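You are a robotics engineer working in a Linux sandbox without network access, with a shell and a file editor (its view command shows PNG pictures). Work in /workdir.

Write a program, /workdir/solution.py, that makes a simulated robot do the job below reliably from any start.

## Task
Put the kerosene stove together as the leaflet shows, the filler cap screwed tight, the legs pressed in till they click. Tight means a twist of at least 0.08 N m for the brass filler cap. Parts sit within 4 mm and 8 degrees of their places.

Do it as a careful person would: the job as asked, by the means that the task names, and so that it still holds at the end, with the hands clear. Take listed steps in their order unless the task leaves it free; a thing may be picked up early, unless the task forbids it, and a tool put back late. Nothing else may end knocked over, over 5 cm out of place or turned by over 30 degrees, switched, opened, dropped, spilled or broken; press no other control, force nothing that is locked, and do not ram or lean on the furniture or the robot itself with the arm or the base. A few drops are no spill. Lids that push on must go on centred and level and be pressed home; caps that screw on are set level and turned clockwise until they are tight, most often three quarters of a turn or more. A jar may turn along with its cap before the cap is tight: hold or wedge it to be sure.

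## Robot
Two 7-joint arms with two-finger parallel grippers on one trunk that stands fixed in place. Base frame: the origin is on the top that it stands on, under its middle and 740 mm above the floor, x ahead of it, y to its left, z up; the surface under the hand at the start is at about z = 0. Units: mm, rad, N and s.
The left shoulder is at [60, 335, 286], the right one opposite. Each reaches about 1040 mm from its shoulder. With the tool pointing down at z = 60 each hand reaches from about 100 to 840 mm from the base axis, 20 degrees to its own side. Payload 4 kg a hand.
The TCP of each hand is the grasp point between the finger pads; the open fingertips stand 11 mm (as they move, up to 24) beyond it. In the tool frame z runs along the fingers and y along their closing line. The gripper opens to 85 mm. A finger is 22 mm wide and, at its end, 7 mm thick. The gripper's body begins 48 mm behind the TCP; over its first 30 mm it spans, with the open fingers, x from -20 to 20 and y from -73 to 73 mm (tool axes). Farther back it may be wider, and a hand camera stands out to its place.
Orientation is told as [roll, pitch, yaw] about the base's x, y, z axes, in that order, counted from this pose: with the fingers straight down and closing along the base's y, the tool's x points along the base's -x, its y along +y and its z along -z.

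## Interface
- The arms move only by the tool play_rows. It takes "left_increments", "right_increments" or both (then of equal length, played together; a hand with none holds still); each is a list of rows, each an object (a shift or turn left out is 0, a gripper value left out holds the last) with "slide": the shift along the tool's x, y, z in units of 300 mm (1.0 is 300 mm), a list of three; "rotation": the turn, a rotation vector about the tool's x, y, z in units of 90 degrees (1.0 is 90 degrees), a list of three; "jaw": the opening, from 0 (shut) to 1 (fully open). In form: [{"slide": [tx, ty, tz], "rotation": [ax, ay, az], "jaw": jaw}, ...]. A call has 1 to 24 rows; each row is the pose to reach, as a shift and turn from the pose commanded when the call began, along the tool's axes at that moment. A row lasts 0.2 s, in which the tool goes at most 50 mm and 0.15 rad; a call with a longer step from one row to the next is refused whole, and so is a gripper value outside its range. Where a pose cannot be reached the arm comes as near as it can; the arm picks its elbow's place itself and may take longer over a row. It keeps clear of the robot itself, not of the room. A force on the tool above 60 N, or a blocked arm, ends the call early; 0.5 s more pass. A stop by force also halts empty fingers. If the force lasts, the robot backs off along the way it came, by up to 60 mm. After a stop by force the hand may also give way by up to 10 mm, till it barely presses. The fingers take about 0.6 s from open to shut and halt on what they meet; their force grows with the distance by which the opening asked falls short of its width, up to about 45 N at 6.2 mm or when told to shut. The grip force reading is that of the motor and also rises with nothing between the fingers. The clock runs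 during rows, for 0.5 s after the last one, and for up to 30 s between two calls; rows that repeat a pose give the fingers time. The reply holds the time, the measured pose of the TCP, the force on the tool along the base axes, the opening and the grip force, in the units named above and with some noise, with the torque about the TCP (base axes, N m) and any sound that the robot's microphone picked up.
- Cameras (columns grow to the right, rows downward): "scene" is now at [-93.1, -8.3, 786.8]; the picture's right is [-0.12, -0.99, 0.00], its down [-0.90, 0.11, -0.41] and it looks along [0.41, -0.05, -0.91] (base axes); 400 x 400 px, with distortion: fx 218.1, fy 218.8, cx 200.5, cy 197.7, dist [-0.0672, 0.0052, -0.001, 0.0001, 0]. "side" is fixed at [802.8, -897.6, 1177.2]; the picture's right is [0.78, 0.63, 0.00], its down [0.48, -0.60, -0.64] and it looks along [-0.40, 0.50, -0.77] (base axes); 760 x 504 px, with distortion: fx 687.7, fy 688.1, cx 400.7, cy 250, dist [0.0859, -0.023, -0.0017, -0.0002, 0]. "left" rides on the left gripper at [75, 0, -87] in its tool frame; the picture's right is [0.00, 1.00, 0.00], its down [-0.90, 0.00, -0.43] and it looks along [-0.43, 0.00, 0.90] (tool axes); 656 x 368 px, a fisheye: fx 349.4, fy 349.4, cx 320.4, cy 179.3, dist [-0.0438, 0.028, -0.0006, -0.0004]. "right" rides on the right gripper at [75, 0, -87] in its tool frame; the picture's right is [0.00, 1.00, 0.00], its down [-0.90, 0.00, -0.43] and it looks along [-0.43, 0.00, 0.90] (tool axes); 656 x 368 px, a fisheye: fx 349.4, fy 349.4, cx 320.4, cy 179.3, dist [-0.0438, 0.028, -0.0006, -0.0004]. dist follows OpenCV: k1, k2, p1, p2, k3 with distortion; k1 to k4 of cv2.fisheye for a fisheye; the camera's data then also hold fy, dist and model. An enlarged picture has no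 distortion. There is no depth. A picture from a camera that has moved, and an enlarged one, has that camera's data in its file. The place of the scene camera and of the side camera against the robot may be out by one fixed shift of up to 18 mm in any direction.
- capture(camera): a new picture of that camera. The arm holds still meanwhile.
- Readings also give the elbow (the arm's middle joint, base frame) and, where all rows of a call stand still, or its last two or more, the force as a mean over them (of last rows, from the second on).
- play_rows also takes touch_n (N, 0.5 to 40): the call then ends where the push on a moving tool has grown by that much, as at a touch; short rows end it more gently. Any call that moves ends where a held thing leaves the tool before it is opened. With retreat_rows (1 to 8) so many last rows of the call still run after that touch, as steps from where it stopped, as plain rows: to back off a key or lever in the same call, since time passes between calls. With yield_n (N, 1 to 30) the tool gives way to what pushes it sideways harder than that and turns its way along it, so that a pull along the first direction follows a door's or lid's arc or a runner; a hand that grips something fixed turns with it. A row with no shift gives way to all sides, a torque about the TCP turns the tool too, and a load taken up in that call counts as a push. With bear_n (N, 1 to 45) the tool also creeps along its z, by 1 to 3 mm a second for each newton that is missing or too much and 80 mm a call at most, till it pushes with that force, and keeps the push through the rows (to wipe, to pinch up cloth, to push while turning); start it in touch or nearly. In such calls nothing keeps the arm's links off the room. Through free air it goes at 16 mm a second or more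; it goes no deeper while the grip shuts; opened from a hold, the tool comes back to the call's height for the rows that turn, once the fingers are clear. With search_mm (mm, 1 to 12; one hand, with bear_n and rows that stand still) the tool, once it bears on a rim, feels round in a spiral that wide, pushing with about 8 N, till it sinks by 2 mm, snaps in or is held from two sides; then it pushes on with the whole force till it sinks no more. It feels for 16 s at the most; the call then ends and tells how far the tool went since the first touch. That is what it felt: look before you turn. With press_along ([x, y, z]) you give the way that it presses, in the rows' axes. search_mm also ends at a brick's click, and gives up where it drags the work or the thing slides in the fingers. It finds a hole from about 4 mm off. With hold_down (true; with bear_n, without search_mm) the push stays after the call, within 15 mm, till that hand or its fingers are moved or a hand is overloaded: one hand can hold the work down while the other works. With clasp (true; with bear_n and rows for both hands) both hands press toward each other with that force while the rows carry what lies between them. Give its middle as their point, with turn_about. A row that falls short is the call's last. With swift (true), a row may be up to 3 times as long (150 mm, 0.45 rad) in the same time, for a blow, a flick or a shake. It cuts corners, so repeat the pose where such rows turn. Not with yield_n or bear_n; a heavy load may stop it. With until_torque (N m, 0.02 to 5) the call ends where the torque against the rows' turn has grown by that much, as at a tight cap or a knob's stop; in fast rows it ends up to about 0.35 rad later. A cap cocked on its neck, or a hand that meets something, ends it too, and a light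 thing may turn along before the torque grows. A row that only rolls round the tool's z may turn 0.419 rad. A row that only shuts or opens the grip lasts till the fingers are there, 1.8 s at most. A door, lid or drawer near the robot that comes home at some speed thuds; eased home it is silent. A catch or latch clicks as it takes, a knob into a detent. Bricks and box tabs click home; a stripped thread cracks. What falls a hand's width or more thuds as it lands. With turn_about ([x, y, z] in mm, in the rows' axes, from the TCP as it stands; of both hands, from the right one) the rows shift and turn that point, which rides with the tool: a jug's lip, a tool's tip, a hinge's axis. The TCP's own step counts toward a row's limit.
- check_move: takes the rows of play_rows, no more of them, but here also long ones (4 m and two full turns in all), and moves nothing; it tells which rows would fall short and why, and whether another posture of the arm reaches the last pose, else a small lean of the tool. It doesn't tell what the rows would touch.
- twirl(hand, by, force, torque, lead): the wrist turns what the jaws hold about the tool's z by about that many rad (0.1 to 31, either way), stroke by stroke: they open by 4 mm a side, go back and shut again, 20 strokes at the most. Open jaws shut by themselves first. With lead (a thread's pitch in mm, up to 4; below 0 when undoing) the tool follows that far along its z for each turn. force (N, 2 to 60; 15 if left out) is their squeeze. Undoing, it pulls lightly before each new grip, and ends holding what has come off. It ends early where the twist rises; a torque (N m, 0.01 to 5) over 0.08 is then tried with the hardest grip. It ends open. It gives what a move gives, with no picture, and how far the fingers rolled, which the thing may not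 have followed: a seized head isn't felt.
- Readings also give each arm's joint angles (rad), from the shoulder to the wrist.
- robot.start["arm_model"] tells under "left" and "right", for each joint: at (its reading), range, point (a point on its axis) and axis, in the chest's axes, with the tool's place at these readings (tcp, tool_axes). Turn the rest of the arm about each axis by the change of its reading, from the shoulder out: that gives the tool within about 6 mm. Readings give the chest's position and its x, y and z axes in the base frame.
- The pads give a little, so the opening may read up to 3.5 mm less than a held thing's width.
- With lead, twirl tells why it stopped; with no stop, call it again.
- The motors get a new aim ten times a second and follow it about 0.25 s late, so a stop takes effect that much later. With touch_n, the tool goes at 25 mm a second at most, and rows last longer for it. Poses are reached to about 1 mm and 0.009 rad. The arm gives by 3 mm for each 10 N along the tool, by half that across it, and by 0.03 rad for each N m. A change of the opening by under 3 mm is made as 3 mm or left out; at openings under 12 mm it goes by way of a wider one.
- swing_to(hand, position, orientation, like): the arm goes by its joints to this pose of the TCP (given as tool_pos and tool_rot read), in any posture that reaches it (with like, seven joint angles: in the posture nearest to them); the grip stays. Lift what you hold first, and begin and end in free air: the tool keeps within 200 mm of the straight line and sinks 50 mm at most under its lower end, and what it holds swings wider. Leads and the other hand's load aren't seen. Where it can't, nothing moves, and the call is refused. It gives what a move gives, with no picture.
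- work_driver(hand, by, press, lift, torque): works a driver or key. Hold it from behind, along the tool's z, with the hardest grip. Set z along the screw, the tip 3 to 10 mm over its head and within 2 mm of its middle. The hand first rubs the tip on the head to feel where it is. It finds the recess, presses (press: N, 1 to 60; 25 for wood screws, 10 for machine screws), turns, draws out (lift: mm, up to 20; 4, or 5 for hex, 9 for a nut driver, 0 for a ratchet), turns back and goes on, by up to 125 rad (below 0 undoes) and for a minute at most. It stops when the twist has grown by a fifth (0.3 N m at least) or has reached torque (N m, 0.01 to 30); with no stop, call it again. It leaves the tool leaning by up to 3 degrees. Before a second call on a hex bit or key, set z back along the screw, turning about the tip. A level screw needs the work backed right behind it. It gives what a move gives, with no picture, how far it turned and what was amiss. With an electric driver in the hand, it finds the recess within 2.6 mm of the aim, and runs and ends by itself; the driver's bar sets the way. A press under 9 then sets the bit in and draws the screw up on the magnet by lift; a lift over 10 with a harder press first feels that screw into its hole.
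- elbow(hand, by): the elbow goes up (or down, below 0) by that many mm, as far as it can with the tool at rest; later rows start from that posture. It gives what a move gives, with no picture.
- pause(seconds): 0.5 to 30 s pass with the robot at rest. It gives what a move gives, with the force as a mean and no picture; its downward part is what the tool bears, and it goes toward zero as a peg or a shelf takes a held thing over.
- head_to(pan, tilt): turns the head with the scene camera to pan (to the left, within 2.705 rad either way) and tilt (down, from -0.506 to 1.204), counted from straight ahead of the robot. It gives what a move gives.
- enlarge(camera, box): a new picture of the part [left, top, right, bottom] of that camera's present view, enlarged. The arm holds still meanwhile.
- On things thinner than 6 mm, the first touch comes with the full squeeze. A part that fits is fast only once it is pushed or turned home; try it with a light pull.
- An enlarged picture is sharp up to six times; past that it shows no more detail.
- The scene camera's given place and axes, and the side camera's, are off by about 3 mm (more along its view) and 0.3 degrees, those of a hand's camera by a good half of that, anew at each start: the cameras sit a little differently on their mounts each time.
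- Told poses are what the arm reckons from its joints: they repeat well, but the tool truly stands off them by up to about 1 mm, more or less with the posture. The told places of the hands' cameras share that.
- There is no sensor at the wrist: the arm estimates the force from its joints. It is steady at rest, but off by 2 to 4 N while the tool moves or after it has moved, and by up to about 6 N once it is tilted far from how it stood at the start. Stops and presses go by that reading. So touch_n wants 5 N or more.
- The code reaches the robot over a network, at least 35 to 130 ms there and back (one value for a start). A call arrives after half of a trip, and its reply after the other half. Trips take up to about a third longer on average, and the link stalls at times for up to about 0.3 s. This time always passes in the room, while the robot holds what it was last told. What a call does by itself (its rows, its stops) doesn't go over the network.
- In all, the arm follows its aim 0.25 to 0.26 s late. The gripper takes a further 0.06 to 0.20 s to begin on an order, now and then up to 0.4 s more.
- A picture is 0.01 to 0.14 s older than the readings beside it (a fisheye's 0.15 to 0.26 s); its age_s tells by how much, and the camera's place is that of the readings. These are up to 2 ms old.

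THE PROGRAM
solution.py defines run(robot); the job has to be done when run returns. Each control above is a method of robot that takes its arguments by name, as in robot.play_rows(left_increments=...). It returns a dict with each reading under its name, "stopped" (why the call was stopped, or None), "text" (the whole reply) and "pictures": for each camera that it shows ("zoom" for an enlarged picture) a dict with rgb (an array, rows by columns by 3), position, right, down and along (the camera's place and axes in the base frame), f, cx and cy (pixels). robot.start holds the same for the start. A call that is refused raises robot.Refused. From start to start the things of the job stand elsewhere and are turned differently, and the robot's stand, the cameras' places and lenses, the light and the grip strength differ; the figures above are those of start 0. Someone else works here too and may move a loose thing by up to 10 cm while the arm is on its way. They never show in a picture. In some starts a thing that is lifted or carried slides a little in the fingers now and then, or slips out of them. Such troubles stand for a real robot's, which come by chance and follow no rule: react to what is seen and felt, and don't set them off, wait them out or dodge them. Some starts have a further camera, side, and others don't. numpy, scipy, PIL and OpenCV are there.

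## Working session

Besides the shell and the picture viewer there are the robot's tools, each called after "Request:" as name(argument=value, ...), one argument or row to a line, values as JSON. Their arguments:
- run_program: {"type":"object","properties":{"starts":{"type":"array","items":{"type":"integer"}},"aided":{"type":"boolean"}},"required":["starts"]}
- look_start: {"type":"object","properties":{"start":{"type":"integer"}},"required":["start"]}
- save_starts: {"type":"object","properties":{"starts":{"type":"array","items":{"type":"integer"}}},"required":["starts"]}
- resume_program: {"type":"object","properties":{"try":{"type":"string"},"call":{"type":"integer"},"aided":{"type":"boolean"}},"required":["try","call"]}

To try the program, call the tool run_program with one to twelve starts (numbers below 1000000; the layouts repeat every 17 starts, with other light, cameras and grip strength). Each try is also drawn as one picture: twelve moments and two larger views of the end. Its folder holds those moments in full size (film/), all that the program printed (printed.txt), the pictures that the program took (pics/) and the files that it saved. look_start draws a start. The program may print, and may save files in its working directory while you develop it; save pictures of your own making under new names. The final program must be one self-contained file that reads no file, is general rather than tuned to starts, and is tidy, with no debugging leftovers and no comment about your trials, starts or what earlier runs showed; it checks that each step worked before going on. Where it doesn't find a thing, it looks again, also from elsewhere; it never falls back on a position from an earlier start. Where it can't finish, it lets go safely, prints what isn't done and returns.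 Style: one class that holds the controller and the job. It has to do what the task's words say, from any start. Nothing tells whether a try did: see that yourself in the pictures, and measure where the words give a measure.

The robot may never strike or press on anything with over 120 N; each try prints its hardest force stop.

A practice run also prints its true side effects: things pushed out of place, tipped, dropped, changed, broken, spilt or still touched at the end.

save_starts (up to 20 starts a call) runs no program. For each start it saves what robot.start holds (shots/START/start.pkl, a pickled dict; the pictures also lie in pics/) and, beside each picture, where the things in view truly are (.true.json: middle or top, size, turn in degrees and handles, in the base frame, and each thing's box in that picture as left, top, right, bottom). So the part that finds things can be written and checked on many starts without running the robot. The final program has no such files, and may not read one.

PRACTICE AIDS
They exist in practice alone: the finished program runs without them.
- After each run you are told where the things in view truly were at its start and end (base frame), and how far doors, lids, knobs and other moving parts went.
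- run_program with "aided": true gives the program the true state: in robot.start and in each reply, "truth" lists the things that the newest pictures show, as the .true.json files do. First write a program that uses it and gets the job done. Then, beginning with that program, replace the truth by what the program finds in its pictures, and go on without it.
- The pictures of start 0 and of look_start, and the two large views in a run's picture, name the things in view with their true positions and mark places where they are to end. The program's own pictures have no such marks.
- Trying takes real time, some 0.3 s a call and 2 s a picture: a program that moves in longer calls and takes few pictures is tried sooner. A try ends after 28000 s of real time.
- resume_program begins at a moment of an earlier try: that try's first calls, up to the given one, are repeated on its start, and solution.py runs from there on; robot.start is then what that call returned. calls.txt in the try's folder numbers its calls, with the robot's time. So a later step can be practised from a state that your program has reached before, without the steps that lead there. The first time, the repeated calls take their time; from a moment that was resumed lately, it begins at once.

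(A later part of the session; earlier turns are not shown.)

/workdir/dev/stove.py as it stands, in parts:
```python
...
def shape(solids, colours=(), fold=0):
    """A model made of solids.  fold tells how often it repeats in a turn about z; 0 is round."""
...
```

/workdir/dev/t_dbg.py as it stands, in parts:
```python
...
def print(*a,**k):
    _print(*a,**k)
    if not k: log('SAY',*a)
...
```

Request:
run_program(
  starts=[120,123,124,125,126,127],
)

```text
start 120: the program ran to its end; ended at 1243 s after 674 calls; force stops 0; side effects: none; picture: runs/054_start120/film.png
truly, at the start (base frame, mm): stiff wick middle [139.0, 103.0, 33.0], turned -84.0 degrees; stiff wick middle [179.0, 107.0, 33.0], turned -84.0 degrees; stiff wick middle [143.0, 64.0, 33.0], turned -84.0 degrees; stiff wick middle [183.0, 68.0, 33.0], turned -84.0 degrees; stiff wick middle [147.0, 24.0, 33.0], turned -84.0 degrees; stiff wick middle [187.0, 28.0, 33.0], turned -84.0 degrees; narrow flame tube middle [542.0, -4.0, 40.0], turned 2.0 degrees; brass flame spreader middle [266.0, 200.0, 13.0], turned 157.0 degrees; wide flame tube middle [392.0, 159.0, 44.0], turned -120.0 degrees; stove top ring middle [377.0, -348.0, 8.0], turned -90.0 degrees; iron pot rest middle [131.0, -476.0, 15.0], turned -8.0 degrees; iron pot rest middle [195.0, -562.0, 15.0], turned -132.0 degrees; iron pot rest middle [314.0, -585.0, 15.0], turned 49.0 degrees; brass filler cap middle [43.0, 215.0, 9.0], turned 166.0 degrees; stove leg middle [136.0, -270.0, 74.0], turned -56.0 degrees; stove leg middle [161.0, -307.0, 74.0], turned -56.0 degrees
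truly, at the end (base frame, mm): stiff wick middle [320.0, -130.0, 79.0], turned -125.0 degrees; stiff wick middle [291.0, -148.0, 79.0], turned -125.0 degrees; stiff wick middle [262.0, -131.0, 79.0], turned -124.0 degrees; stiff wick middle [261.0, -97.0, 79.0], turned -103.0 degrees; stiff wick middle [291.0, -79.0, 79.0], turned -117.0 degrees; stiff wick middle [320.0, -96.0, 79.0], turned -120.0 degrees; narrow flame tube middle [291.0, -113.0, 119.0], turned 18.0 degrees; brass flame spreader middle [290.0, -113.0, 165.0], turned 127.0 degrees; wide flame tube middle [292.0, -113.0, 123.0], turned -134.0 degrees; stove top ring middle [291.0, -114.0, 184.0], turned -90.0 degrees; iron pot rest middle [322.0, -61.0, 197.0], turned 59.0 degrees; iron pot rest middle [231.0, -113.0, 197.0], turned -180.0 degrees; iron pot rest middle [321.0, -166.0, 197.0], turned -61.0 degrees; brass filler cap middle [205.0, -114.0, 59.0], turned -130.0 degrees; stove leg middle [366.0, -113.0, 120.0], turned -90.0 degrees; stove leg middle [253.0, -49.0, 120.0], turned 8.0 degrees
the narrow tube is not where it was
The stove is together.

start 123: the program ran to its end; ended at 1373 s after 740 calls; force stops 0; side effects: none; picture: runs/054_start123/film.png
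truly, at the start (base frame, mm): stiff wick middle [219.0, 353.0, 33.0], turned -76.0 degrees; stiff wick middle [257.0, 363.0, 33.0], turned -76.0 degrees; stiff wick middle [228.0, 314.0, 33.0], turned -76.0 degrees; stiff wick middle [267.0, 324.0, 33.0], turned -76.0 degrees; stiff wick middle [238.0, 276.0, 33.0], turned -76.0 degrees; stiff wick middle [277.0, 285.0, 33.0], turned -76.0 degrees; narrow flame tube middle [325.0, 407.0, 40.0], turned 103.0 degrees; brass flame spreader middle [462.0, 555.0, 13.0], turned 23.0 degrees; wide flame tube middle [460.0, 395.0, 44.0], turned 53.0 degrees; stove top ring middle [377.0, -136.0, 8.0], turned -90.0 degrees; iron pot rest middle [135.0, -15.0, 15.0], turned -173.0 degrees; iron pot rest middle [54.0, -217.0, 15.0], turned 32.0 degrees; iron pot rest middle [165.0, -246.0, 15.0], turned 132.0 degrees; brass filler cap middle [239.0, 463.0, 9.0], turned -159.0 degrees; stove leg middle [252.0, -95.0, 74.0], turned -103.0 degrees; stove leg middle [242.0, -139.0, 74.0], turned -103.0 degrees
truly, at the end (base frame, mm): stiff wick middle [290.0, 65.0, 79.0], turned 15.0 degrees; stiff wick middle [319.0, 82.0, 79.0], turned 133.0 degrees; stiff wick middle [261.0, 117.0, 79.0], turned -91.0 degrees; stiff wick middle [291.0, 133.0, 79.0], turned -90.0 degrees; stiff wick middle [319.0, 116.0, 79.0], turned -90.0 degrees; narrow flame tube middle [291.0, 99.0, 119.0], turned 43.0 degrees; brass flame spreader middle [291.0, 98.0, 165.0], turned -57.0 degrees; wide flame tube middle [291.0, 98.0, 123.0], turned 8.0 degrees; stove top ring middle [290.0, 99.0, 184.0], turned -90.0 degrees; iron pot rest middle [321.0, 151.0, 197.0], turned 59.0 degrees; iron pot rest middle [320.0, 46.0, 197.0], turned -60.0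 degrees; iron pot rest middle [230.0, 100.0, 197.0], turned 180.0 degrees; brass filler cap middle [204.0, 100.0, 59.0], turned 144.0 degrees; stove leg middle [365.0, 99.0, 120.0], turned -31.0 degrees; stove leg middle [253.0, 164.0, 120.0], turned 86.0 degrees; stove leg middle [253.0, 34.0, 120.0], turned 60.0 degrees
the spreader slipped out of the left hand
The stove is together.

start 124: the program ran to its end; ended at 1211 s after 629 calls; force stops 0; side effects: none; picture: runs/054_start124/film.png
truly, at the start (base frame, mm): stiff wick middle [241.0, 346.0, 33.0], turned -66.0 degrees; stiff wick middle [278.0, 362.0, 33.0], turned -66.0 degrees; stiff wick middle [257.0, 309.0, 33.0], turned -66.0 degrees; stiff wick middle [293.0, 325.0, 33.0], turned -66.0 degrees; stiff wick middle [273.0, 273.0, 33.0], turned -66.0 degrees; stiff wick middle [309.0, 289.0, 33.0], turned -66.0 degrees; narrow flame tube middle [443.0, 310.0, 40.0], turned 64.0 degrees; brass flame spreader middle [512.0, 500.0, 13.0], turned 110.0 degrees; wide flame tube middle [574.0, 391.0, 44.0], turned 22.0 degrees; stove top ring middle [377.0, -136.0, 8.0], turned -90.0 degrees; iron pot rest middle [338.0, -389.0, 15.0], turned -149.0 degrees; iron pot rest middle [203.0, -238.0, 15.0], turned -95.0 degrees; iron pot rest middle [256.0, -324.0, 15.0], turned 81.0 degrees; brass filler cap middle [115.0, 393.0, 9.0], turned 3.0 degrees; stove leg middle [184.0, -48.0, 74.0], turned -83.0 degrees; stove leg middle [190.0, -93.0, 74.0], turned -83.0 degrees
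truly, at the end (base frame, mm): stiff wick middle [291.0, 65.0, 79.0], turned 150.0 degrees; stiff wick middle [321.0, 82.0, 79.0], turned 180.0 degrees; stiff wick middle [263.0, 116.0, 79.0], turned -75.0 degrees; stiff wick middle [262.0, 82.0, 79.0], turned -75.0 degrees; stiff wick middle [322.0, 116.0, 79.0], turned -75.0 degrees; stiff wick middle [293.0, 133.0, 79.0], turned -75.0 degrees; narrow flame tube middle [292.0, 98.0, 119.0], turned 19.0 degrees; brass flame spreader middle [292.0, 98.0, 165.0], turned 50.0 degrees; wide flame tube middle [292.0, 99.0, 123.0], turned -24.0 degrees; stove top ring middle [292.0, 99.0, 184.0], turned 30.0 degrees; iron pot rest middle [322.0, 46.0, 197.0], turned -61.0 degrees; iron pot rest middle [323.0, 151.0, 197.0], turned 60.0 degrees; iron pot rest middle [231.0, 99.0, 197.0], turned -180.0 degrees; brass filler cap middle [206.0, 99.0, 59.0], turned -39.0 degrees; stove leg middle [367.0, 99.0, 120.0], turned 30.0 degrees; stove leg middle [255.0, 164.0, 120.0], turned 90.0 degrees
The stove is together.

start 125: the program ran to its end; ended at 1315 s after 672 calls; force stops 0; side effects: none; picture: runs/054_start125/film.png
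truly, at the start (base frame, mm): stiff wick middle [164.0, 323.0, 33.0], turned -125.0 degrees; stiff wick middle [196.0, 300.0, 33.0], turned -125.0 degrees; stiff wick middle [141.0, 291.0, 33.0], turned -125.0 degrees; stiff wick middle [173.0, 268.0, 33.0], turned -125.0 degrees; stiff wick middle [118.0, 258.0, 33.0], turned -125.0 degrees; stiff wick middle [150.0, 235.0, 33.0], turned -125.0 degrees; narrow flame tube middle [384.0, 289.0, 40.0], turned -144.0 degrees; brass flame spreader middle [41.0, 431.0, 13.0], turned -43.0 degrees; wide flame tube middle [363.0, 406.0, 44.0], turned 55.0 degrees; stove top ring middle [341.0, -101.0, 8.0], turned -90.0 degrees; iron pot rest middle [177.0, -323.0, 15.0], turned 141.0 degrees; iron pot rest middle [29.0, -106.0, 15.0], turned -41.0 degrees; iron pot rest middle [121.0, -211.0, 15.0], turned -66.0 degrees; brass filler cap middle [138.0, 520.0, 9.0], turned -96.0 degrees; stove leg middle [146.0, 23.0, 74.0], turned -119.0 degrees; stove leg middle [124.0, -17.0, 74.0], turned -119.0 degrees
truly, at the end (base frame, mm): stiff wick middle [285.0, 117.0, 79.0], turned -60.0 degrees; stiff wick middle [226.0, 117.0, 79.0], turned -134.0 degrees; stiff wick middle [255.0, 99.0, 79.0], turned -61.0 degrees; stiff wick middle [255.0, 168.0, 79.0], turned -135.0 degrees; stiff wick middle [226.0, 151.0, 79.0], turned -105.0 degrees; stiff wick middle [285.0, 151.0, 79.0], turned -135.0 degrees; narrow flame tube middle [256.0, 134.0, 119.0], turned 171.0 degrees; brass flame spreader middle [255.0, 134.0, 165.0], turned 138.0 degrees; wide flame tube middle [256.0, 134.0, 123.0], turned -3.0 degrees; stove top ring middle [255.0, 134.0, 184.0], turned 30.0 degrees; iron pot rest middle [286.0, 83.0, 197.0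], turned -60.0 degrees; iron pot rest middle [285.0, 187.0, 197.0], turned 60.0 degrees; iron pot rest middle [195.0, 133.0, 197.0], turned -179.0 degrees; brass filler cap middle [169.0, 134.0, 59.0], turned 178.0 degrees; stove leg middle [330.0, 134.0, 120.0], turned -168.0 degrees; stove leg middle [218.0, 199.0, 120.0], turned -28.0 degrees
The stove is together.

start 126: the program ran to its end; ended at 1254 s after 658 calls; force stops 0; side effects: none; picture: runs/054_start126/film.png
truly, at the start (base frame, mm): stiff wick middle [352.0, 198.0, 33.0], turned -92.0 degrees; stiff wick middle [392.0, 197.0, 33.0], turned -92.0 degrees; stiff wick middle [351.0, 158.0, 33.0], turned -92.0 degrees; stiff wick middle [391.0, 157.0, 33.0], turned -92.0 degrees; stiff wick middle [349.0, 118.0, 33.0], turned -92.0 degrees; stiff wick middle [389.0, 117.0, 33.0], turned -92.0 degrees; narrow flame tube middle [524.0, 45.0, 40.0], turned 115.0 degrees; brass flame spreader middle [212.0, 415.0, 13.0], turned 4.0 degrees; wide flame tube middle [524.0, 216.0, 44.0], turned 144.0 degrees; stove top ring middle [377.0, -278.0, 8.0], turned -90.0 degrees; iron pot rest middle [130.0, -139.0, 15.0], turned 108.0 degrees; iron pot rest middle [306.0, -504.0, 15.0], turned 9.0 degrees; iron pot rest middle [225.0, -414.0, 15.0], turned 156.0 degrees; brass filler cap middle [93.0, 85.0, 9.0], turned -23.0 degrees; stove leg middle [161.0, -229.0, 74.0], turned -57.0 degrees; stove leg middle [186.0, -266.0, 74.0], turned -57.0 degrees
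truly, at the end (base frame, mm): stiff wick middle [291.0, -77.0, 79.0], turned -120.0 degrees; stiff wick middle [321.0, -60.0, 79.0], turned -85.0 degrees; stiff wick middle [262.0, -26.0, 79.0], turned -121.0 degrees; stiff wick middle [262.0, -59.0, 79.0], turned -121.0 degrees; stiff wick middle [321.0, -26.0, 79.0], turned -105.0 degrees; stiff wick middle [292.0, -9.0, 79.0], turned -120.0 degrees; narrow flame tube middle [292.0, -43.0, 119.0], turned 86.0 degrees; brass flame spreader middle [292.0, -43.0, 165.0], turned 98.0 degrees; wide flame tube middle [293.0, -43.0, 123.0], turned 84.0 degrees; stove top ring middle [292.0, -43.0, 184.0], turned -90.0 degrees; iron pot rest middle [321.0, 10.0, 197.0], turned 61.0 degrees; iron pot rest middle [323.0, -94.0, 197.0], turned -60.0 degrees; iron pot rest middle [232.0, -43.0, 197.0], turned 180.0 degrees; brass filler cap middle [206.0, -43.0, 59.0], turned -34.0 degrees; stove leg middle [367.0, -43.0, 120.0], turned -148.0 degrees; stove leg middle [254.0, 22.0, 120.0], turned 73.0 degrees
the narrow tube is not where it was
The stove is together.

start 127: the program ran to its end; ended at 1275 s after 672 calls; force stops 0; side effects: none; picture: runs/054_start127/film.png
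truly, at the start (base frame, mm): stiff wick middle [103.0, 250.0, 33.0], turned -74.0 degrees; stiff wick middle [142.0, 261.0, 33.0], turned -74.0 degrees; stiff wick middle [114.0, 212.0, 33.0], turned -74.0 degrees; stiff wick middle [153.0, 223.0, 33.0], turned -74.0 degrees; stiff wick middle [125.0, 174.0, 33.0], turned -74.0 degrees; stiff wick middle [164.0, 185.0, 33.0], turned -74.0 degrees; narrow flame tube middle [413.0, 212.0, 40.0], turned 69.0 degrees; brass flame spreader middle [248.0, 500.0, 13.0], turned 113.0 degrees; wide flame tube middle [402.0, 384.0, 44.0], turned -47.0 degrees; stove top ring middle [377.0, -207.0, 8.0], turned -90.0 degrees; iron pot rest middle [227.0, -326.0, 15.0], turned 128.0 degrees; iron pot rest middle [386.0, -450.0, 15.0], turned -13.0 degrees; iron pot rest middle [295.0, -440.0, 15.0], turned 16.0 degrees; brass filler cap middle [179.0, 398.0, 9.0], turned -131.0 degrees; stove leg middle [216.0, -149.0, 74.0], turned -107.0 degrees; stove leg middle [203.0, -192.0, 74.0], turned -107.0 degrees
truly, at the end (base frame, mm): stiff wick middle [320.0, 11.0, 79.0], turned -60.0 degrees; stiff wick middle [291.0, -6.0, 79.0], turned 25.0 degrees; stiff wick middle [261.0, 10.0, 79.0], turned -105.0 degrees; stiff wick middle [261.0, 45.0, 79.0], turned -90.0 degrees; stiff wick middle [290.0, 62.0, 79.0], turned -90.0 degrees; stiff wick middle [320.0, 44.0, 79.0], turned -105.0 degrees; narrow flame tube middle [291.0, 27.0, 119.0], turned 75.0 degrees; brass flame spreader middle [290.0, 28.0, 165.0], turned 39.0 degrees; wide flame tube middle [291.0, 29.0, 123.0], turned -121.0 degrees; stove top ring middle [291.0, 28.0, 184.0], turned -90.0 degrees; iron pot rest middle [321.0, 80.0, 197.0], turned 59.0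 degrees; iron pot rest middle [321.0, -25.0, 197.0], turned -60.0 degrees; iron pot rest middle [230.0, 28.0, 197.0], turned 179.0 degrees; brass filler cap middle [205.0, 27.0, 59.0], turned -79.0 degrees; stove leg middle [366.0, 28.0, 120.0], turned 30.0 degrees; stove leg middle [253.0, 93.0, 120.0], turned 75.0 degrees
the narrow tube did not come up with the hand
the narrow tube slipped out of the left hand
the rest slipped out of the right hand
The stove is together.
```

Request:
run_program(
  starts=[128,129,130,131,132,133],
)

```text
start 128: the program ran to its end; ended at 1308 s after 689 calls; force stops 0; side effects: none; picture: runs/055_start128/film.png
truly, at the start (base frame, mm): stiff wick middle [280.0, 306.0, 33.0], turned -110.0 degrees; stiff wick middle [317.0, 292.0, 33.0], turned -110.0 degrees; stiff wick middle [266.0, 269.0, 33.0], turned -110.0 degrees; stiff wick middle [303.0, 255.0, 33.0], turned -110.0 degrees; stiff wick middle [252.0, 231.0, 33.0], turned -110.0 degrees; stiff wick middle [289.0, 217.0, 33.0], turned -110.0 degrees; narrow flame tube middle [318.0, 422.0, 40.0], turned 163.0 degrees; brass flame spreader middle [451.0, 390.0, 13.0], turned 71.0 degrees; wide flame tube middle [533.0, 204.0, 44.0], turned -140.0 degrees; stove top ring middle [377.0, -207.0, 8.0], turned -90.0 degrees; iron pot rest middle [155.0, -222.0, 15.0], turned 145.0 degrees; iron pot rest middle [145.0, -86.0, 15.0], turned 112.0 degrees; iron pot rest middle [228.0, -440.0, 15.0], turned -134.0 degrees; brass filler cap middle [140.0, 359.0, 9.0], turned -18.0 degrees; stove leg middle [235.0, -143.0, 74.0], turned -89.0 degrees; stove leg middle [235.0, -188.0, 74.0], turned -89.0 degrees
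truly, at the end (base frame, mm): stiff wick middle [320.0, 11.0, 79.0], turned -136.0 degrees; stiff wick middle [291.0, -6.0, 79.0], turned -120.0 degrees; stiff wick middle [262.0, 11.0, 79.0], turned -121.0 degrees; stiff wick middle [262.0, 45.0, 79.0], turned -117.0 degrees; stiff wick middle [291.0, 63.0, 79.0], turned -121.0 degrees; stiff wick middle [321.0, 45.0, 79.0], turned -121.0 degrees; narrow flame tube middle [292.0, 28.0, 119.0], turned 88.0 degrees; brass flame spreader middle [292.0, 27.0, 165.0], turned 11.0 degrees; wide flame tube middle [292.0, 28.0, 123.0], turned 176.0 degrees; stove top ring middle [291.0, 28.0, 184.0], turned -90.0 degrees; iron pot rest middle [231.0, 28.0, 197.0], turned -180.0 degrees; iron pot rest middle [321.0, 81.0, 197.0], turned 60.0 degrees; iron pot rest middle [321.0, -24.0, 197.0], turned -60.0 degrees; brass filler cap middle [205.0, 29.0, 59.0], turned -30.0 degrees; stove leg middle [366.0, 28.0, 120.0], turned 30.0 degrees; stove leg middle [254.0, 93.0, 120.0], turned 75.0 degrees
The stove is together.

start 129: the program ran to its end; ended at 1747 s after 847 calls; force stops 0; side effects: none; picture: runs/055_start129/film.png
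truly, at the start (base frame, mm): stiff wick middle [113.0, -4.0, 33.0], turned -82.0 degrees; stiff wick middle [152.0, 2.0, 33.0], turned -82.0 degrees; stiff wick middle [118.0, -44.0, 33.0], turned -82.0 degrees; stiff wick middle [158.0, -38.0, 33.0], turned -82.0 degrees; stiff wick middle [124.0, -83.0, 33.0], turned -82.0 degrees; stiff wick middle [163.0, -78.0, 33.0], turned -82.0 degrees; narrow flame tube middle [466.0, -88.0, 40.0], turned 52.0 degrees; brass flame spreader middle [269.0, 146.0, 13.0], turned -49.0 degrees; wide flame tube middle [388.0, 84.0, 44.0], turned -77.0 degrees; stove top ring middle [377.0, -419.0, 8.0], turned -90.0 degrees; iron pot rest middle [284.0, -571.0, 15.0], turned 108.0 degrees; iron pot rest middle [32.0, -421.0, 15.0], turned 152.0 degrees; iron pot rest middle [249.0, -624.0, 15.0], turned 85.0 degrees; brass filler cap middle [50.0, 86.0, 9.0], turned -71.0 degrees; stove leg middle [206.0, -350.0, 74.0], turned -71.0 degrees; stove leg middle [220.0, -393.0, 74.0], turned -71.0 degrees
truly, at the end (base frame, mm): stiff wick middle [316.0, -203.0, 79.0], turned 44.0 degrees; stiff wick middle [287.0, -221.0, 79.0], turned -74.0 degrees; stiff wick middle [257.0, -204.0, 79.0], turned -60.0 degrees; stiff wick middle [285.0, -153.0, 79.0], turned -74.0 degrees; stiff wick middle [256.0, -171.0, 79.0], turned -74.0 degrees; stiff wick middle [315.0, -170.0, 79.0], turned -74.0 degrees; narrow flame tube middle [286.0, -187.0, 119.0], turned 38.0 degrees; brass flame spreader middle [287.0, -188.0, 165.0], turned -77.0 degrees; wide flame tube middle [286.0, -188.0, 123.0], turned -95.0 degrees; stove top ring middle [286.0, -187.0, 184.0], turned -89.0 degrees; iron pot rest middle [225.0, -188.0, 197.0],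 turned -179.0 degrees; iron pot rest middle [317.0, -239.0, 197.0], turned -59.0 degrees; iron pot rest middle [315.0, -134.0, 197.0], turned 61.0 degrees; brass filler cap middle [200.0, -188.0, 59.0], turned -142.0 degrees; stove leg middle [361.0, -186.0, 120.0], turned -104.0 degrees; stove leg middle [247.0, -123.0, 120.0], turned -43.0 degrees
the cap does not sit in its place
no cap is where one seemed to be
no cap is where one seemed to be
no cap is where one seemed to be
no cap is where one seemed to be
a place cannot be looked at
no cap is where one seemed to be
no cap is where one seemed to be
the rest slipped out of the right hand
the right hand was stopped: stopped in row 2 (right hand): the held thing left the tool; the commanded pose is now the measured one
the rest slipped out of the right hand
The stove is together.

start 130: the program ran to its end; ended at 1258 s after 663 calls; force stops 0; side effects: none; picture: runs/055_start130/film.png
truly, at the start (base frame, mm): stiff wick middle [175.0, 166.0, 33.0], turned -110.0 degrees; stiff wick middle [213.0, 152.0, 33.0], turned -110.0 degrees; stiff wick middle [162.0, 128.0, 33.0], turned -110.0 degrees; stiff wick middle [199.0, 114.0, 33.0], turned -110.0 degrees; stiff wick middle [148.0, 91.0, 33.0], turned -110.0 degrees; stiff wick middle [185.0, 77.0, 33.0], turned -110.0 degrees; narrow flame tube middle [275.0, 352.0, 40.0], turned 173.0 degrees; brass flame spreader middle [427.0, 380.0, 13.0], turned 133.0 degrees; wide flame tube middle [462.0, 259.0, 44.0], turned -60.0 degrees; stove top ring middle [412.0, -242.0, 8.0], turned -90.0 degrees; iron pot rest middle [323.0, -394.0, 15.0], turned -34.0 degrees; iron pot rest middle [266.0, -432.0, 15.0], turned -47.0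 degrees; iron pot rest middle [285.0, -327.0, 15.0], turned -45.0 degrees; brass filler cap middle [357.0, 322.0, 9.0], turned 160.0 degrees; stove leg middle [230.0, -167.0, 74.0], turned -94.0 degrees; stove leg middle [227.0, -211.0, 74.0], turned -94.0 degrees
truly, at the end (base frame, mm): stiff wick middle [355.0, -24.0, 79.0], turned -136.0 degrees; stiff wick middle [296.0, 11.0, 79.0], turned -119.0 degrees; stiff wick middle [326.0, -40.0, 79.0], turned -137.0 degrees; stiff wick middle [326.0, 27.0, 79.0], turned -136.0 degrees; stiff wick middle [296.0, -24.0, 79.0], turned -138.0 degrees; stiff wick middle [355.0, 10.0, 79.0], turned -136.0 degrees; narrow flame tube middle [327.0, -7.0, 119.0], turned 143.0 degrees; brass flame spreader middle [327.0, -7.0, 165.0], turned 73.0 degrees; wide flame tube middle [326.0, -8.0, 123.0], turned -105.0 degrees; stove top ring middle [326.0, -7.0, 184.0], turned -90.0 degrees; iron pot rest middle [265.0, -7.0, 197.0], turned 180.0 degrees; iron pot rest middle [356.0, -60.0, 197.0], turned -60.0 degrees; iron pot rest middle [356.0, 45.0, 197.0], turned 60.0 degrees; brass filler cap middle [240.0, -6.0, 59.0], turned 118.0 degrees; stove leg middle [401.0, -8.0, 120.0], turned -31.0 degrees; stove leg middle [289.0, 58.0, 120.0], turned 74.0 degrees
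the rest slipped out of the right hand
The stove is together.

start 131: the program ran to its end; ended at 1217 s after 643 calls; force stops 0; side effects: none; picture: runs/055_start131/film.png
truly, at the start (base frame, mm): stiff wick middle [218.0, 325.0, 33.0], turned -113.0 degrees; stiff wick middle [255.0, 310.0, 33.0], turned -113.0 degrees; stiff wick middle [202.0, 288.0, 33.0], turned -113.0 degrees; stiff wick middle [239.0, 273.0, 33.0], turned -113.0 degrees; stiff wick middle [187.0, 251.0, 33.0], turned -113.0 degrees; stiff wick middle [224.0, 236.0, 33.0], turned -113.0 degrees; narrow flame tube middle [379.0, 237.0, 40.0], turned -128.0 degrees; brass flame spreader middle [326.0, 412.0, 13.0], turned 163.0 degrees; wide flame tube middle [485.0, 334.0, 44.0], turned 131.0 degrees; stove top ring middle [377.0, -207.0, 8.0], turned -90.0 degrees; iron pot rest middle [276.0, -324.0, 15.0], turned -46.0 degrees; iron pot rest middle [237.0, -348.0, 15.0], turned -107.0 degrees; iron pot rest middle [263.0, -411.0, 15.0], turned 42.0 degrees; brass filler cap middle [286.0, 473.0, 9.0], turned 8.0 degrees; stove leg middle [252.0, -163.0, 74.0], turned -127.0 degrees; stove leg middle [225.0, -199.0, 74.0], turned -127.0 degrees
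truly, at the end (base frame, mm): stiff wick middle [322.0, 11.0, 79.0], turned -135.0 degrees; stiff wick middle [292.0, -6.0, 79.0], turned -135.0 degrees; stiff wick middle [264.0, 11.0, 79.0], turned -135.0 degrees; stiff wick middle [263.0, 45.0, 79.0], turned -120.0 degrees; stiff wick middle [292.0, 62.0, 79.0], turned -135.0 degrees; stiff wick middle [322.0, 45.0, 79.0], turned -135.0 degrees; narrow flame tube middle [292.0, 27.0, 119.0], turned -128.0 degrees; brass flame spreader middle [293.0, 27.0, 165.0], turned 88.0 degrees; wide flame tube middle [293.0, 27.0, 123.0], turned 71.0 degrees; stove top ring middle [292.0, 28.0, 184.0], turned -90.0 degrees; iron pot rest middle [322.0, 81.0, 197.0], turned 60.0 degrees; iron pot rest middle [232.0, 28.0, 197.0], turned 180.0 degrees; iron pot rest middle [323.0, -24.0, 197.0], turned -60.0 degrees; brass filler cap middle [206.0, 28.0, 59.0], turned -77.0 degrees; stove leg middle [367.0, 28.0, 120.0], turned -30.0 degrees; stove leg middle [255.0, 93.0, 120.0], turned -41.0 degrees
what seemed to be the rest is not
The stove is together.

start 132: the program ran to its end; ended at 1178 s after 632 calls; force stops 0; side effects: none; picture: runs/055_start132/film.png
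truly, at the start (base frame, mm): stiff wick middle [133.0, 267.0, 33.0], turned -64.0 degrees; stiff wick middle [169.0, 285.0, 33.0], turned -64.0 degrees; stiff wick middle [151.0, 231.0, 33.0], turned -64.0 degrees; stiff wick middle [187.0, 249.0, 33.0], turned -64.0 degrees; stiff wick middle [168.0, 195.0, 33.0], turned -64.0 degrees; stiff wick middle [204.0, 213.0, 33.0], turned -64.0 degrees; narrow flame tube middle [499.0, 313.0, 40.0], turned -49.0 degrees; brass flame spreader middle [522.0, 219.0, 13.0], turned -72.0 degrees; wide flame tube middle [338.0, 381.0, 44.0], turned 57.0 degrees; stove top ring middle [412.0, -171.0, 8.0], turned -90.0 degrees; iron pot rest middle [115.0, -169.0, 15.0], turned 91.0 degrees; iron pot rest middle [406.0, -421.0, 15.0], turned 88.0 degrees; iron pot rest middle [152.0, -238.0, 15.0], turned 169.0 degrees; brass filler cap middle [240.0, 301.0, 9.0], turned -55.0 degrees; stove leg middle [185.0, -42.0, 74.0], turned -91.0 degrees; stove leg middle [184.0, -87.0, 74.0], turned -91.0 degrees
truly, at the end (base frame, mm): stiff wick middle [357.0, 46.0, 79.0], turned -46.0 degrees; stiff wick middle [327.0, 29.0, 79.0], turned 14.0 degrees; stiff wick middle [297.0, 47.0, 79.0], turned -91.0 degrees; stiff wick middle [298.0, 81.0, 79.0], turned -75.0 degrees; stiff wick middle [327.0, 98.0, 79.0], turned -91.0 degrees; stiff wick middle [356.0, 81.0, 79.0], turned -90.0 degrees; narrow flame tube middle [327.0, 63.0, 119.0], turned -94.0 degrees; brass flame spreader middle [327.0, 63.0, 165.0], turned -103.0 degrees; wide flame tube middle [328.0, 63.0, 123.0], turned 116.0 degrees; stove top ring middle [327.0, 64.0, 184.0], turned -91.0 degrees; iron pot rest middle [358.0, 115.0, 197.0], turned 59.0 degrees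; iron pot rest middle [356.0, 11.0, 197.0], turned -61.0 degrees; iron pot rest middle [267.0, 64.0, 197.0], turned 179.0 degrees; brass filler cap middle [241.0, 64.0, 59.0], turned -113.0 degrees; stove leg middle [402.0, 63.0, 120.0], turned -30.0 degrees; stove leg middle [290.0, 129.0, 120.0], turned 73.0 degrees
The stove is together.

start 133: the program ran to its end; ended at 1267 s after 659 calls; force stops 0; side effects: none; picture: runs/055_start133/film.png
truly, at the start (base frame, mm): stiff wick middle [106.0, 249.0, 33.0], turned -117.0 degrees; stiff wick middle [142.0, 232.0, 33.0], turned -117.0 degrees; stiff wick middle [89.0, 214.0, 33.0], turned -117.0 degrees; stiff wick middle [124.0, 196.0, 33.0], turned -117.0 degrees; stiff wick middle [71.0, 178.0, 33.0], turned -117.0 degrees; stiff wick middle [106.0, 160.0, 33.0], turned -117.0 degrees; narrow flame tube middle [421.0, 201.0, 40.0], turned 154.0 degrees; brass flame spreader middle [255.0, 348.0, 13.0], turned -44.0 degrees; wide flame tube middle [388.0, 332.0, 44.0], turned 141.0 degrees; stove top ring middle [377.0, -207.0, 8.0], turned -90.0 degrees; iron pot rest middle [262.0, -423.0, 15.0], turned -33.0 degrees; iron pot rest middle [143.0, -281.0, 15.0], turned 172.0 degrees; iron pot rest middle [214.0, -303.0, 15.0], turned 24.0 degrees; brass filler cap middle [487.0, 439.0, 9.0], turned -156.0 degrees; stove leg middle [134.0, -96.0, 74.0], turned -109.0 degrees; stove leg middle [120.0, -138.0, 74.0], turned -109.0 degrees
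truly, at the end (base frame, mm): stiff wick middle [322.0, 11.0, 79.0], turned -105.0 degrees; stiff wick middle [263.0, 46.0, 79.0], turned -136.0 degrees; stiff wick middle [292.0, -7.0, 79.0], turned -20.0 degrees; stiff wick middle [293.0, 63.0, 79.0], turned -136.0 degrees; stiff wick middle [263.0, 11.0, 79.0], turned -150.0 degrees; stiff wick middle [322.0, 45.0, 79.0], turned -149.0 degrees; narrow flame tube middle [293.0, 27.0, 119.0], turned 124.0 degrees; brass flame spreader middle [292.0, 27.0, 165.0], turned -54.0 degrees; wide flame tube middle [293.0, 28.0, 123.0], turned 80.0 degrees; stove top ring middle [292.0, 28.0, 184.0], turned -91.0 degrees; iron pot rest middle [322.0, -25.0, 197.0], turned -61.0 degrees; iron pot rest middle [231.0, 30.0, 197.0], turned 179.0 degrees; iron pot rest middle [324.0, 79.0, 197.0], turned 59.0 degrees; brass filler cap middle [206.0, 29.0, 59.0], turned 131.0 degrees; stove leg middle [367.0, 28.0, 120.0], turned -32.0 degrees; stove leg middle [255.0, 93.0, 120.0], turned 75.0 degrees
The stove is together.
```

```bash
cd /workdir/dev; cat mont.py; ls ../runs/054_start120 ../runs/054_start120/film
```

```text
import cv2,numpy as np,glob,sys
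run,out=sys.argv[1],sys.argv[2]; ns=[int(a) for a in sys.argv[3:]]
def g(n):
    f=glob.glob('/workdir/runs/%s*/pics/%03d_*.png'%(run,n))[0]; im=cv2.imread(f); s=400/im.shape[0]
    im=cv2.resize(im,None,fx=s,fy=s,interpolation=cv2.INTER_AREA); o_=np.zeros((400,400,3),np.uint8); w=min(400,im.shape[1]); o=(im.shape[1]-w)//2; o_[:,:w]=im[:,o:o+w]
    o_=(255*(o_/255.)**0.7).astype(np.uint8)
    cv2.putText(o_,str(n),(5,20),0,0.7,(0,255,255),2); return o_
ims=[g(n) for n in ns]; ims+=[np.zeros((400,400,3),np.uint8)]*(-len(ims)%4)
cv2.imwrite(out,np.vstack([np.hstack(ims[k:k+4]) for k in range(0,len(ims),4)]))
../runs/054_start120:
calls.txt
film
film.png
pics
printed.txt
solution.py

../runs/054_start120/film:
00_0s.png
01_42s.png
02_103s.png
03_154s.png
04_223s.png
05_316s.png
06_394s.png
07_559s.png
08_770s.png
09_952s.png
10_1115s.png
11_1243s.png
```

```bash
cd /workdir/dev; python3 -c "
import cv2,numpy as np,glob
ims=[]
for d in sorted(glob.glob('../runs/05[45]_start*')):
    im=cv2.imread(sorted(glob.glob(d+'/film/*.png'))[-1]); im=cv2.resize(im,(440,int(440*im.shape[0]/im.shape[1])),interpolation=cv2.INTER_AREA)
    cv2.putText(im,d[-3:],(5,40),0,0.8,(0,255,255),2); ims.append(im)
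print(ims[0].shape)
cv2.imwrite('/tmp/ends.png',np.vstack([np.hstack(ims[k:k+4]) for k in range(0,12,4)]))
"; awk '{print $1,$2,$4}' ../runs/055_start129/calls.txt | sed -n 95,215p | tr '\n' ';'; echo; ls ../runs/055_start129/pics | grep png | sed -n 20,75p | tr '\n' ' '
```

```text
(275, 440, 3)
95 279.2 swing_to;96 281.6 swing_to;97 282.7 pause;98 282.8 enlarge;99 291.3 swing_to;100 292.4 pause;101 292.5 enlarge;102 297.8 play_rows;103 299.3 play_rows;104 302.5 swing_to;105 305.7 swing_to;106 308.9 swing_to;107 310.3 play_rows;108 311.4 pause;109 311.5 enlarge;110 312.9 play_rows;111 314.0 pause;112 314.1 enlarge;113 315.1 play_rows;114 315.9 play_rows;115 317.7 play_rows;116 319.1 play_rows;117 321.6 play_rows;118 323.2 play_rows;119 326.3 swing_to;120 329.1 play_rows;121 330.2 pause;122 330.4 enlarge;123 332.6 play_rows;124 333.6 play_rows;125 336.0 play_rows;126 337.4 play_rows;127 353.9 play_rows;128 356.5 play_rows;129 357.7 play_rows;130 358.9 play_rows;131 360.0 pause;132 360.1 enlarge;133 364.1 swing_to;134 365.2 pause;135 365.3 enlarge;136 366.9 play_rows;137 369.9 play_rows;138 374.5 swing_to;139 375.6 pause;140 375.7 capture;141 379.5 swing_to;142 382.4 swing_to;143 383.5 pause;144 383.6 enlarge;145 393.9 swing_to;146 395.0 pause;147 395.1 enlarge;148 397.3 play_rows;149 400.5 swing_to;150 403.7 swing_to;151 412.3 swing_to;152 413.4 pause;153 413.5 capture;154 422.9 swing_to;155 424.0 pause;156 424.1 enlarge;157 427.6 swing_to;158 428.7 pause;159 428.8 enlarge;160 433.7 swing_to;161 438.4 swing_to;162 439.5 pause;163 439.6 enlarge;164 443.4 swing_to;165 444.5 pause;166 444.6 enlarge;167 462.4 swing_to;168 463.5 pause;169 463.6 capture;170 469.9 swing_to;171 471.0 pause;172 471.1 capture;173 473.8 swing_to;174 476.2 swing_to;175 477.3 pause;176 477.4 capture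;177 479.4 play_rows;178 480.4 play_rows;179 481.4 play_rows;180 482.4 play_rows;181 483.4 play_rows;182 484.4 play_rows;183 485.4 play_rows;184 486.4 play_rows;185 487.4 play_rows;186 488.4 play_rows;187 489.4 play_rows;188 490.6 play_rows;189 491.7 play_rows;190 492.8 play_rows;191 495.5 play_rows;192 496.5 play_rows;193 497.6 pause;194 497.7 capture;195 500.9 swing_to;196 503.7 swing_to;197 504.8 pause;198 504.9 capture;199 516.8 swing_to;200 517.9 pause;201 518.0 enlarge;202 522.7 swing_to;203 526.5 swing_to;204 527.6 pause;205 527.7 enlarge;206 531.6 swing_to;207 532.8 pause;208 532.8 capture;209 536.3 swing_to;210 537.4 pause;211 537.5 capture;212 543.9 swing_to;213 547.9 swing_to;214 549.0 pause;215 549.1 capture;
085_zoom.png 089_zoom.png 093_zoom.png 099_zoom.png 105_zoom.png 111_zoom.png 115_zoom.png 120_zoom.png 124_zoom.png 128_zoom.png 137_zoom.png 140_zoom.png 151_zoom.png 162_zoom.png 165_zoom.png 171_right.png 175_zoom.png 179_zoom.png 185_right.png 189_zoom.png 192_zoom.png 196_zoom.png 199_zoom.png 203_left.png 206_left.png 210_right.png 230_left.png 234_right.png 238_zoom.png 242_zoom.png 245_right.png 248_right.png 253_left.png 257_zoom.png 261_right.png 270_zoom.png 274_zoom.png 277_zoom.png 281_zoom.png 284_zoom.png 291_zoom.png 294_zoom.png 334_zoom.png 335_zoom.png 339_zoom.png 342_zoom.png 351_zoom.png 363_zoom.png 367_zoom.png 370_zoom.png 377_zoom.png 387_zoom.png 391_zoom.png 394_zoom.png 402_zoom.png 412_zoom.png 
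```

View /tmp/ends.png

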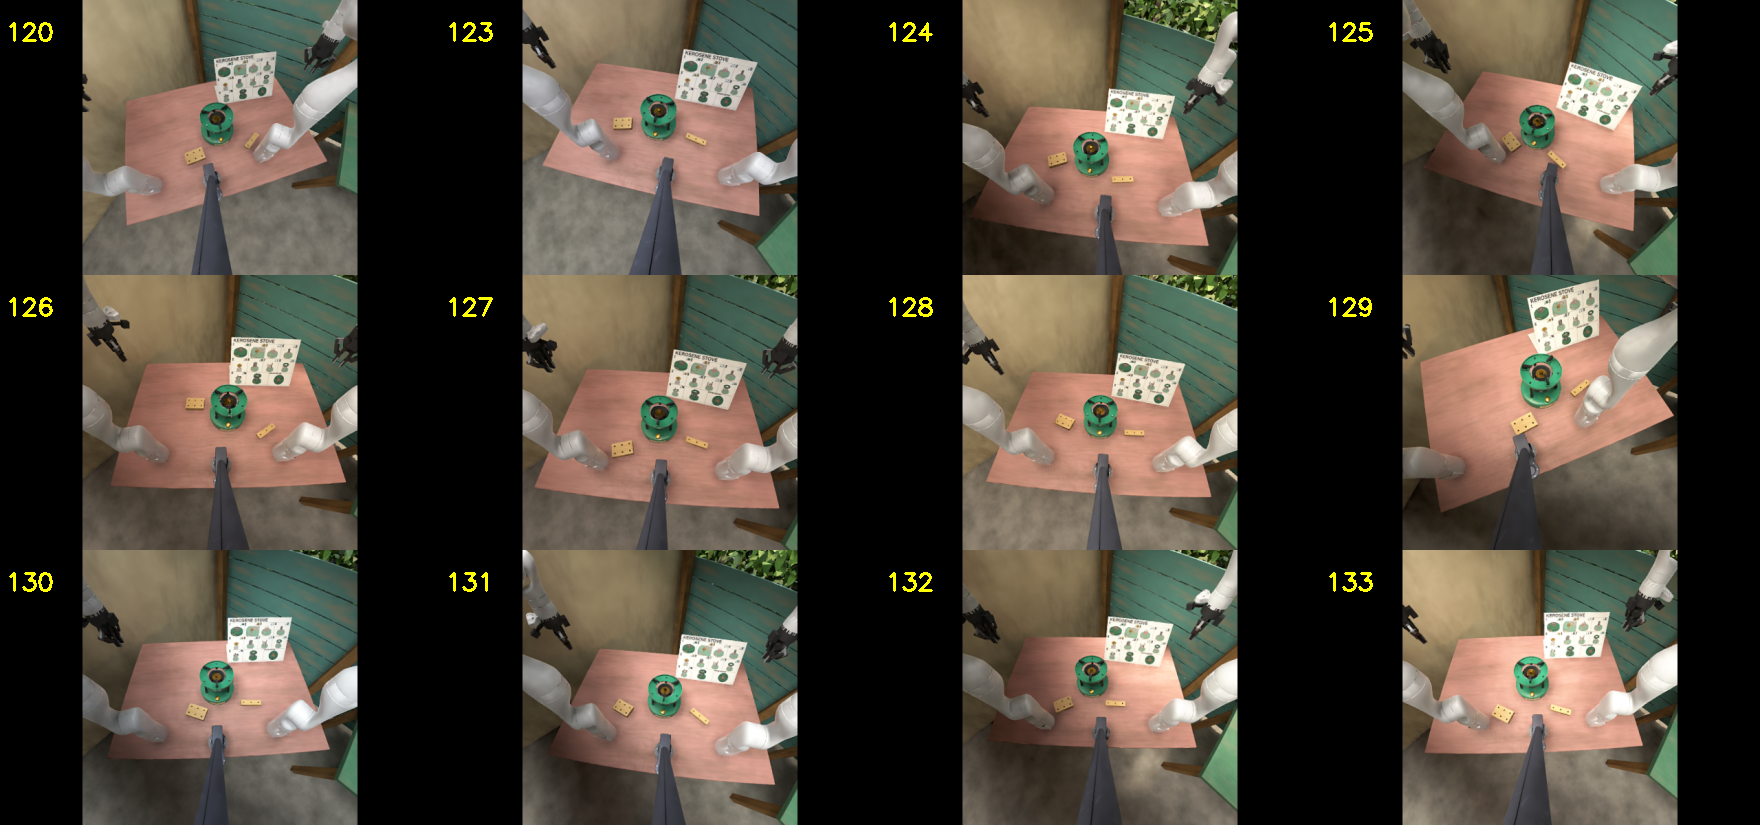

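```bash
cd /workdir/dev; python3 mont.py 055_start129 /tmp/m.png 137 140 151 162 165 175 179 189 192 196 199 270; sed -n 120,132p ../runs/055_start129/calls.txt | cut -c1-300
```

```text
120 329.1 s play_rows
121 330.2 s pause
122 330.4 s enlarge
123 332.6 s play_rows
124 333.6 s play_rows
125 336.0 s play_rows
126 337.4 s play_rows
127 353.9 s play_rows
128 356.5 s play_rows
129 357.7 s play_rows
130 358.9 s play_rows
131 360.0 s pause
132 360.1 s enlarge
```

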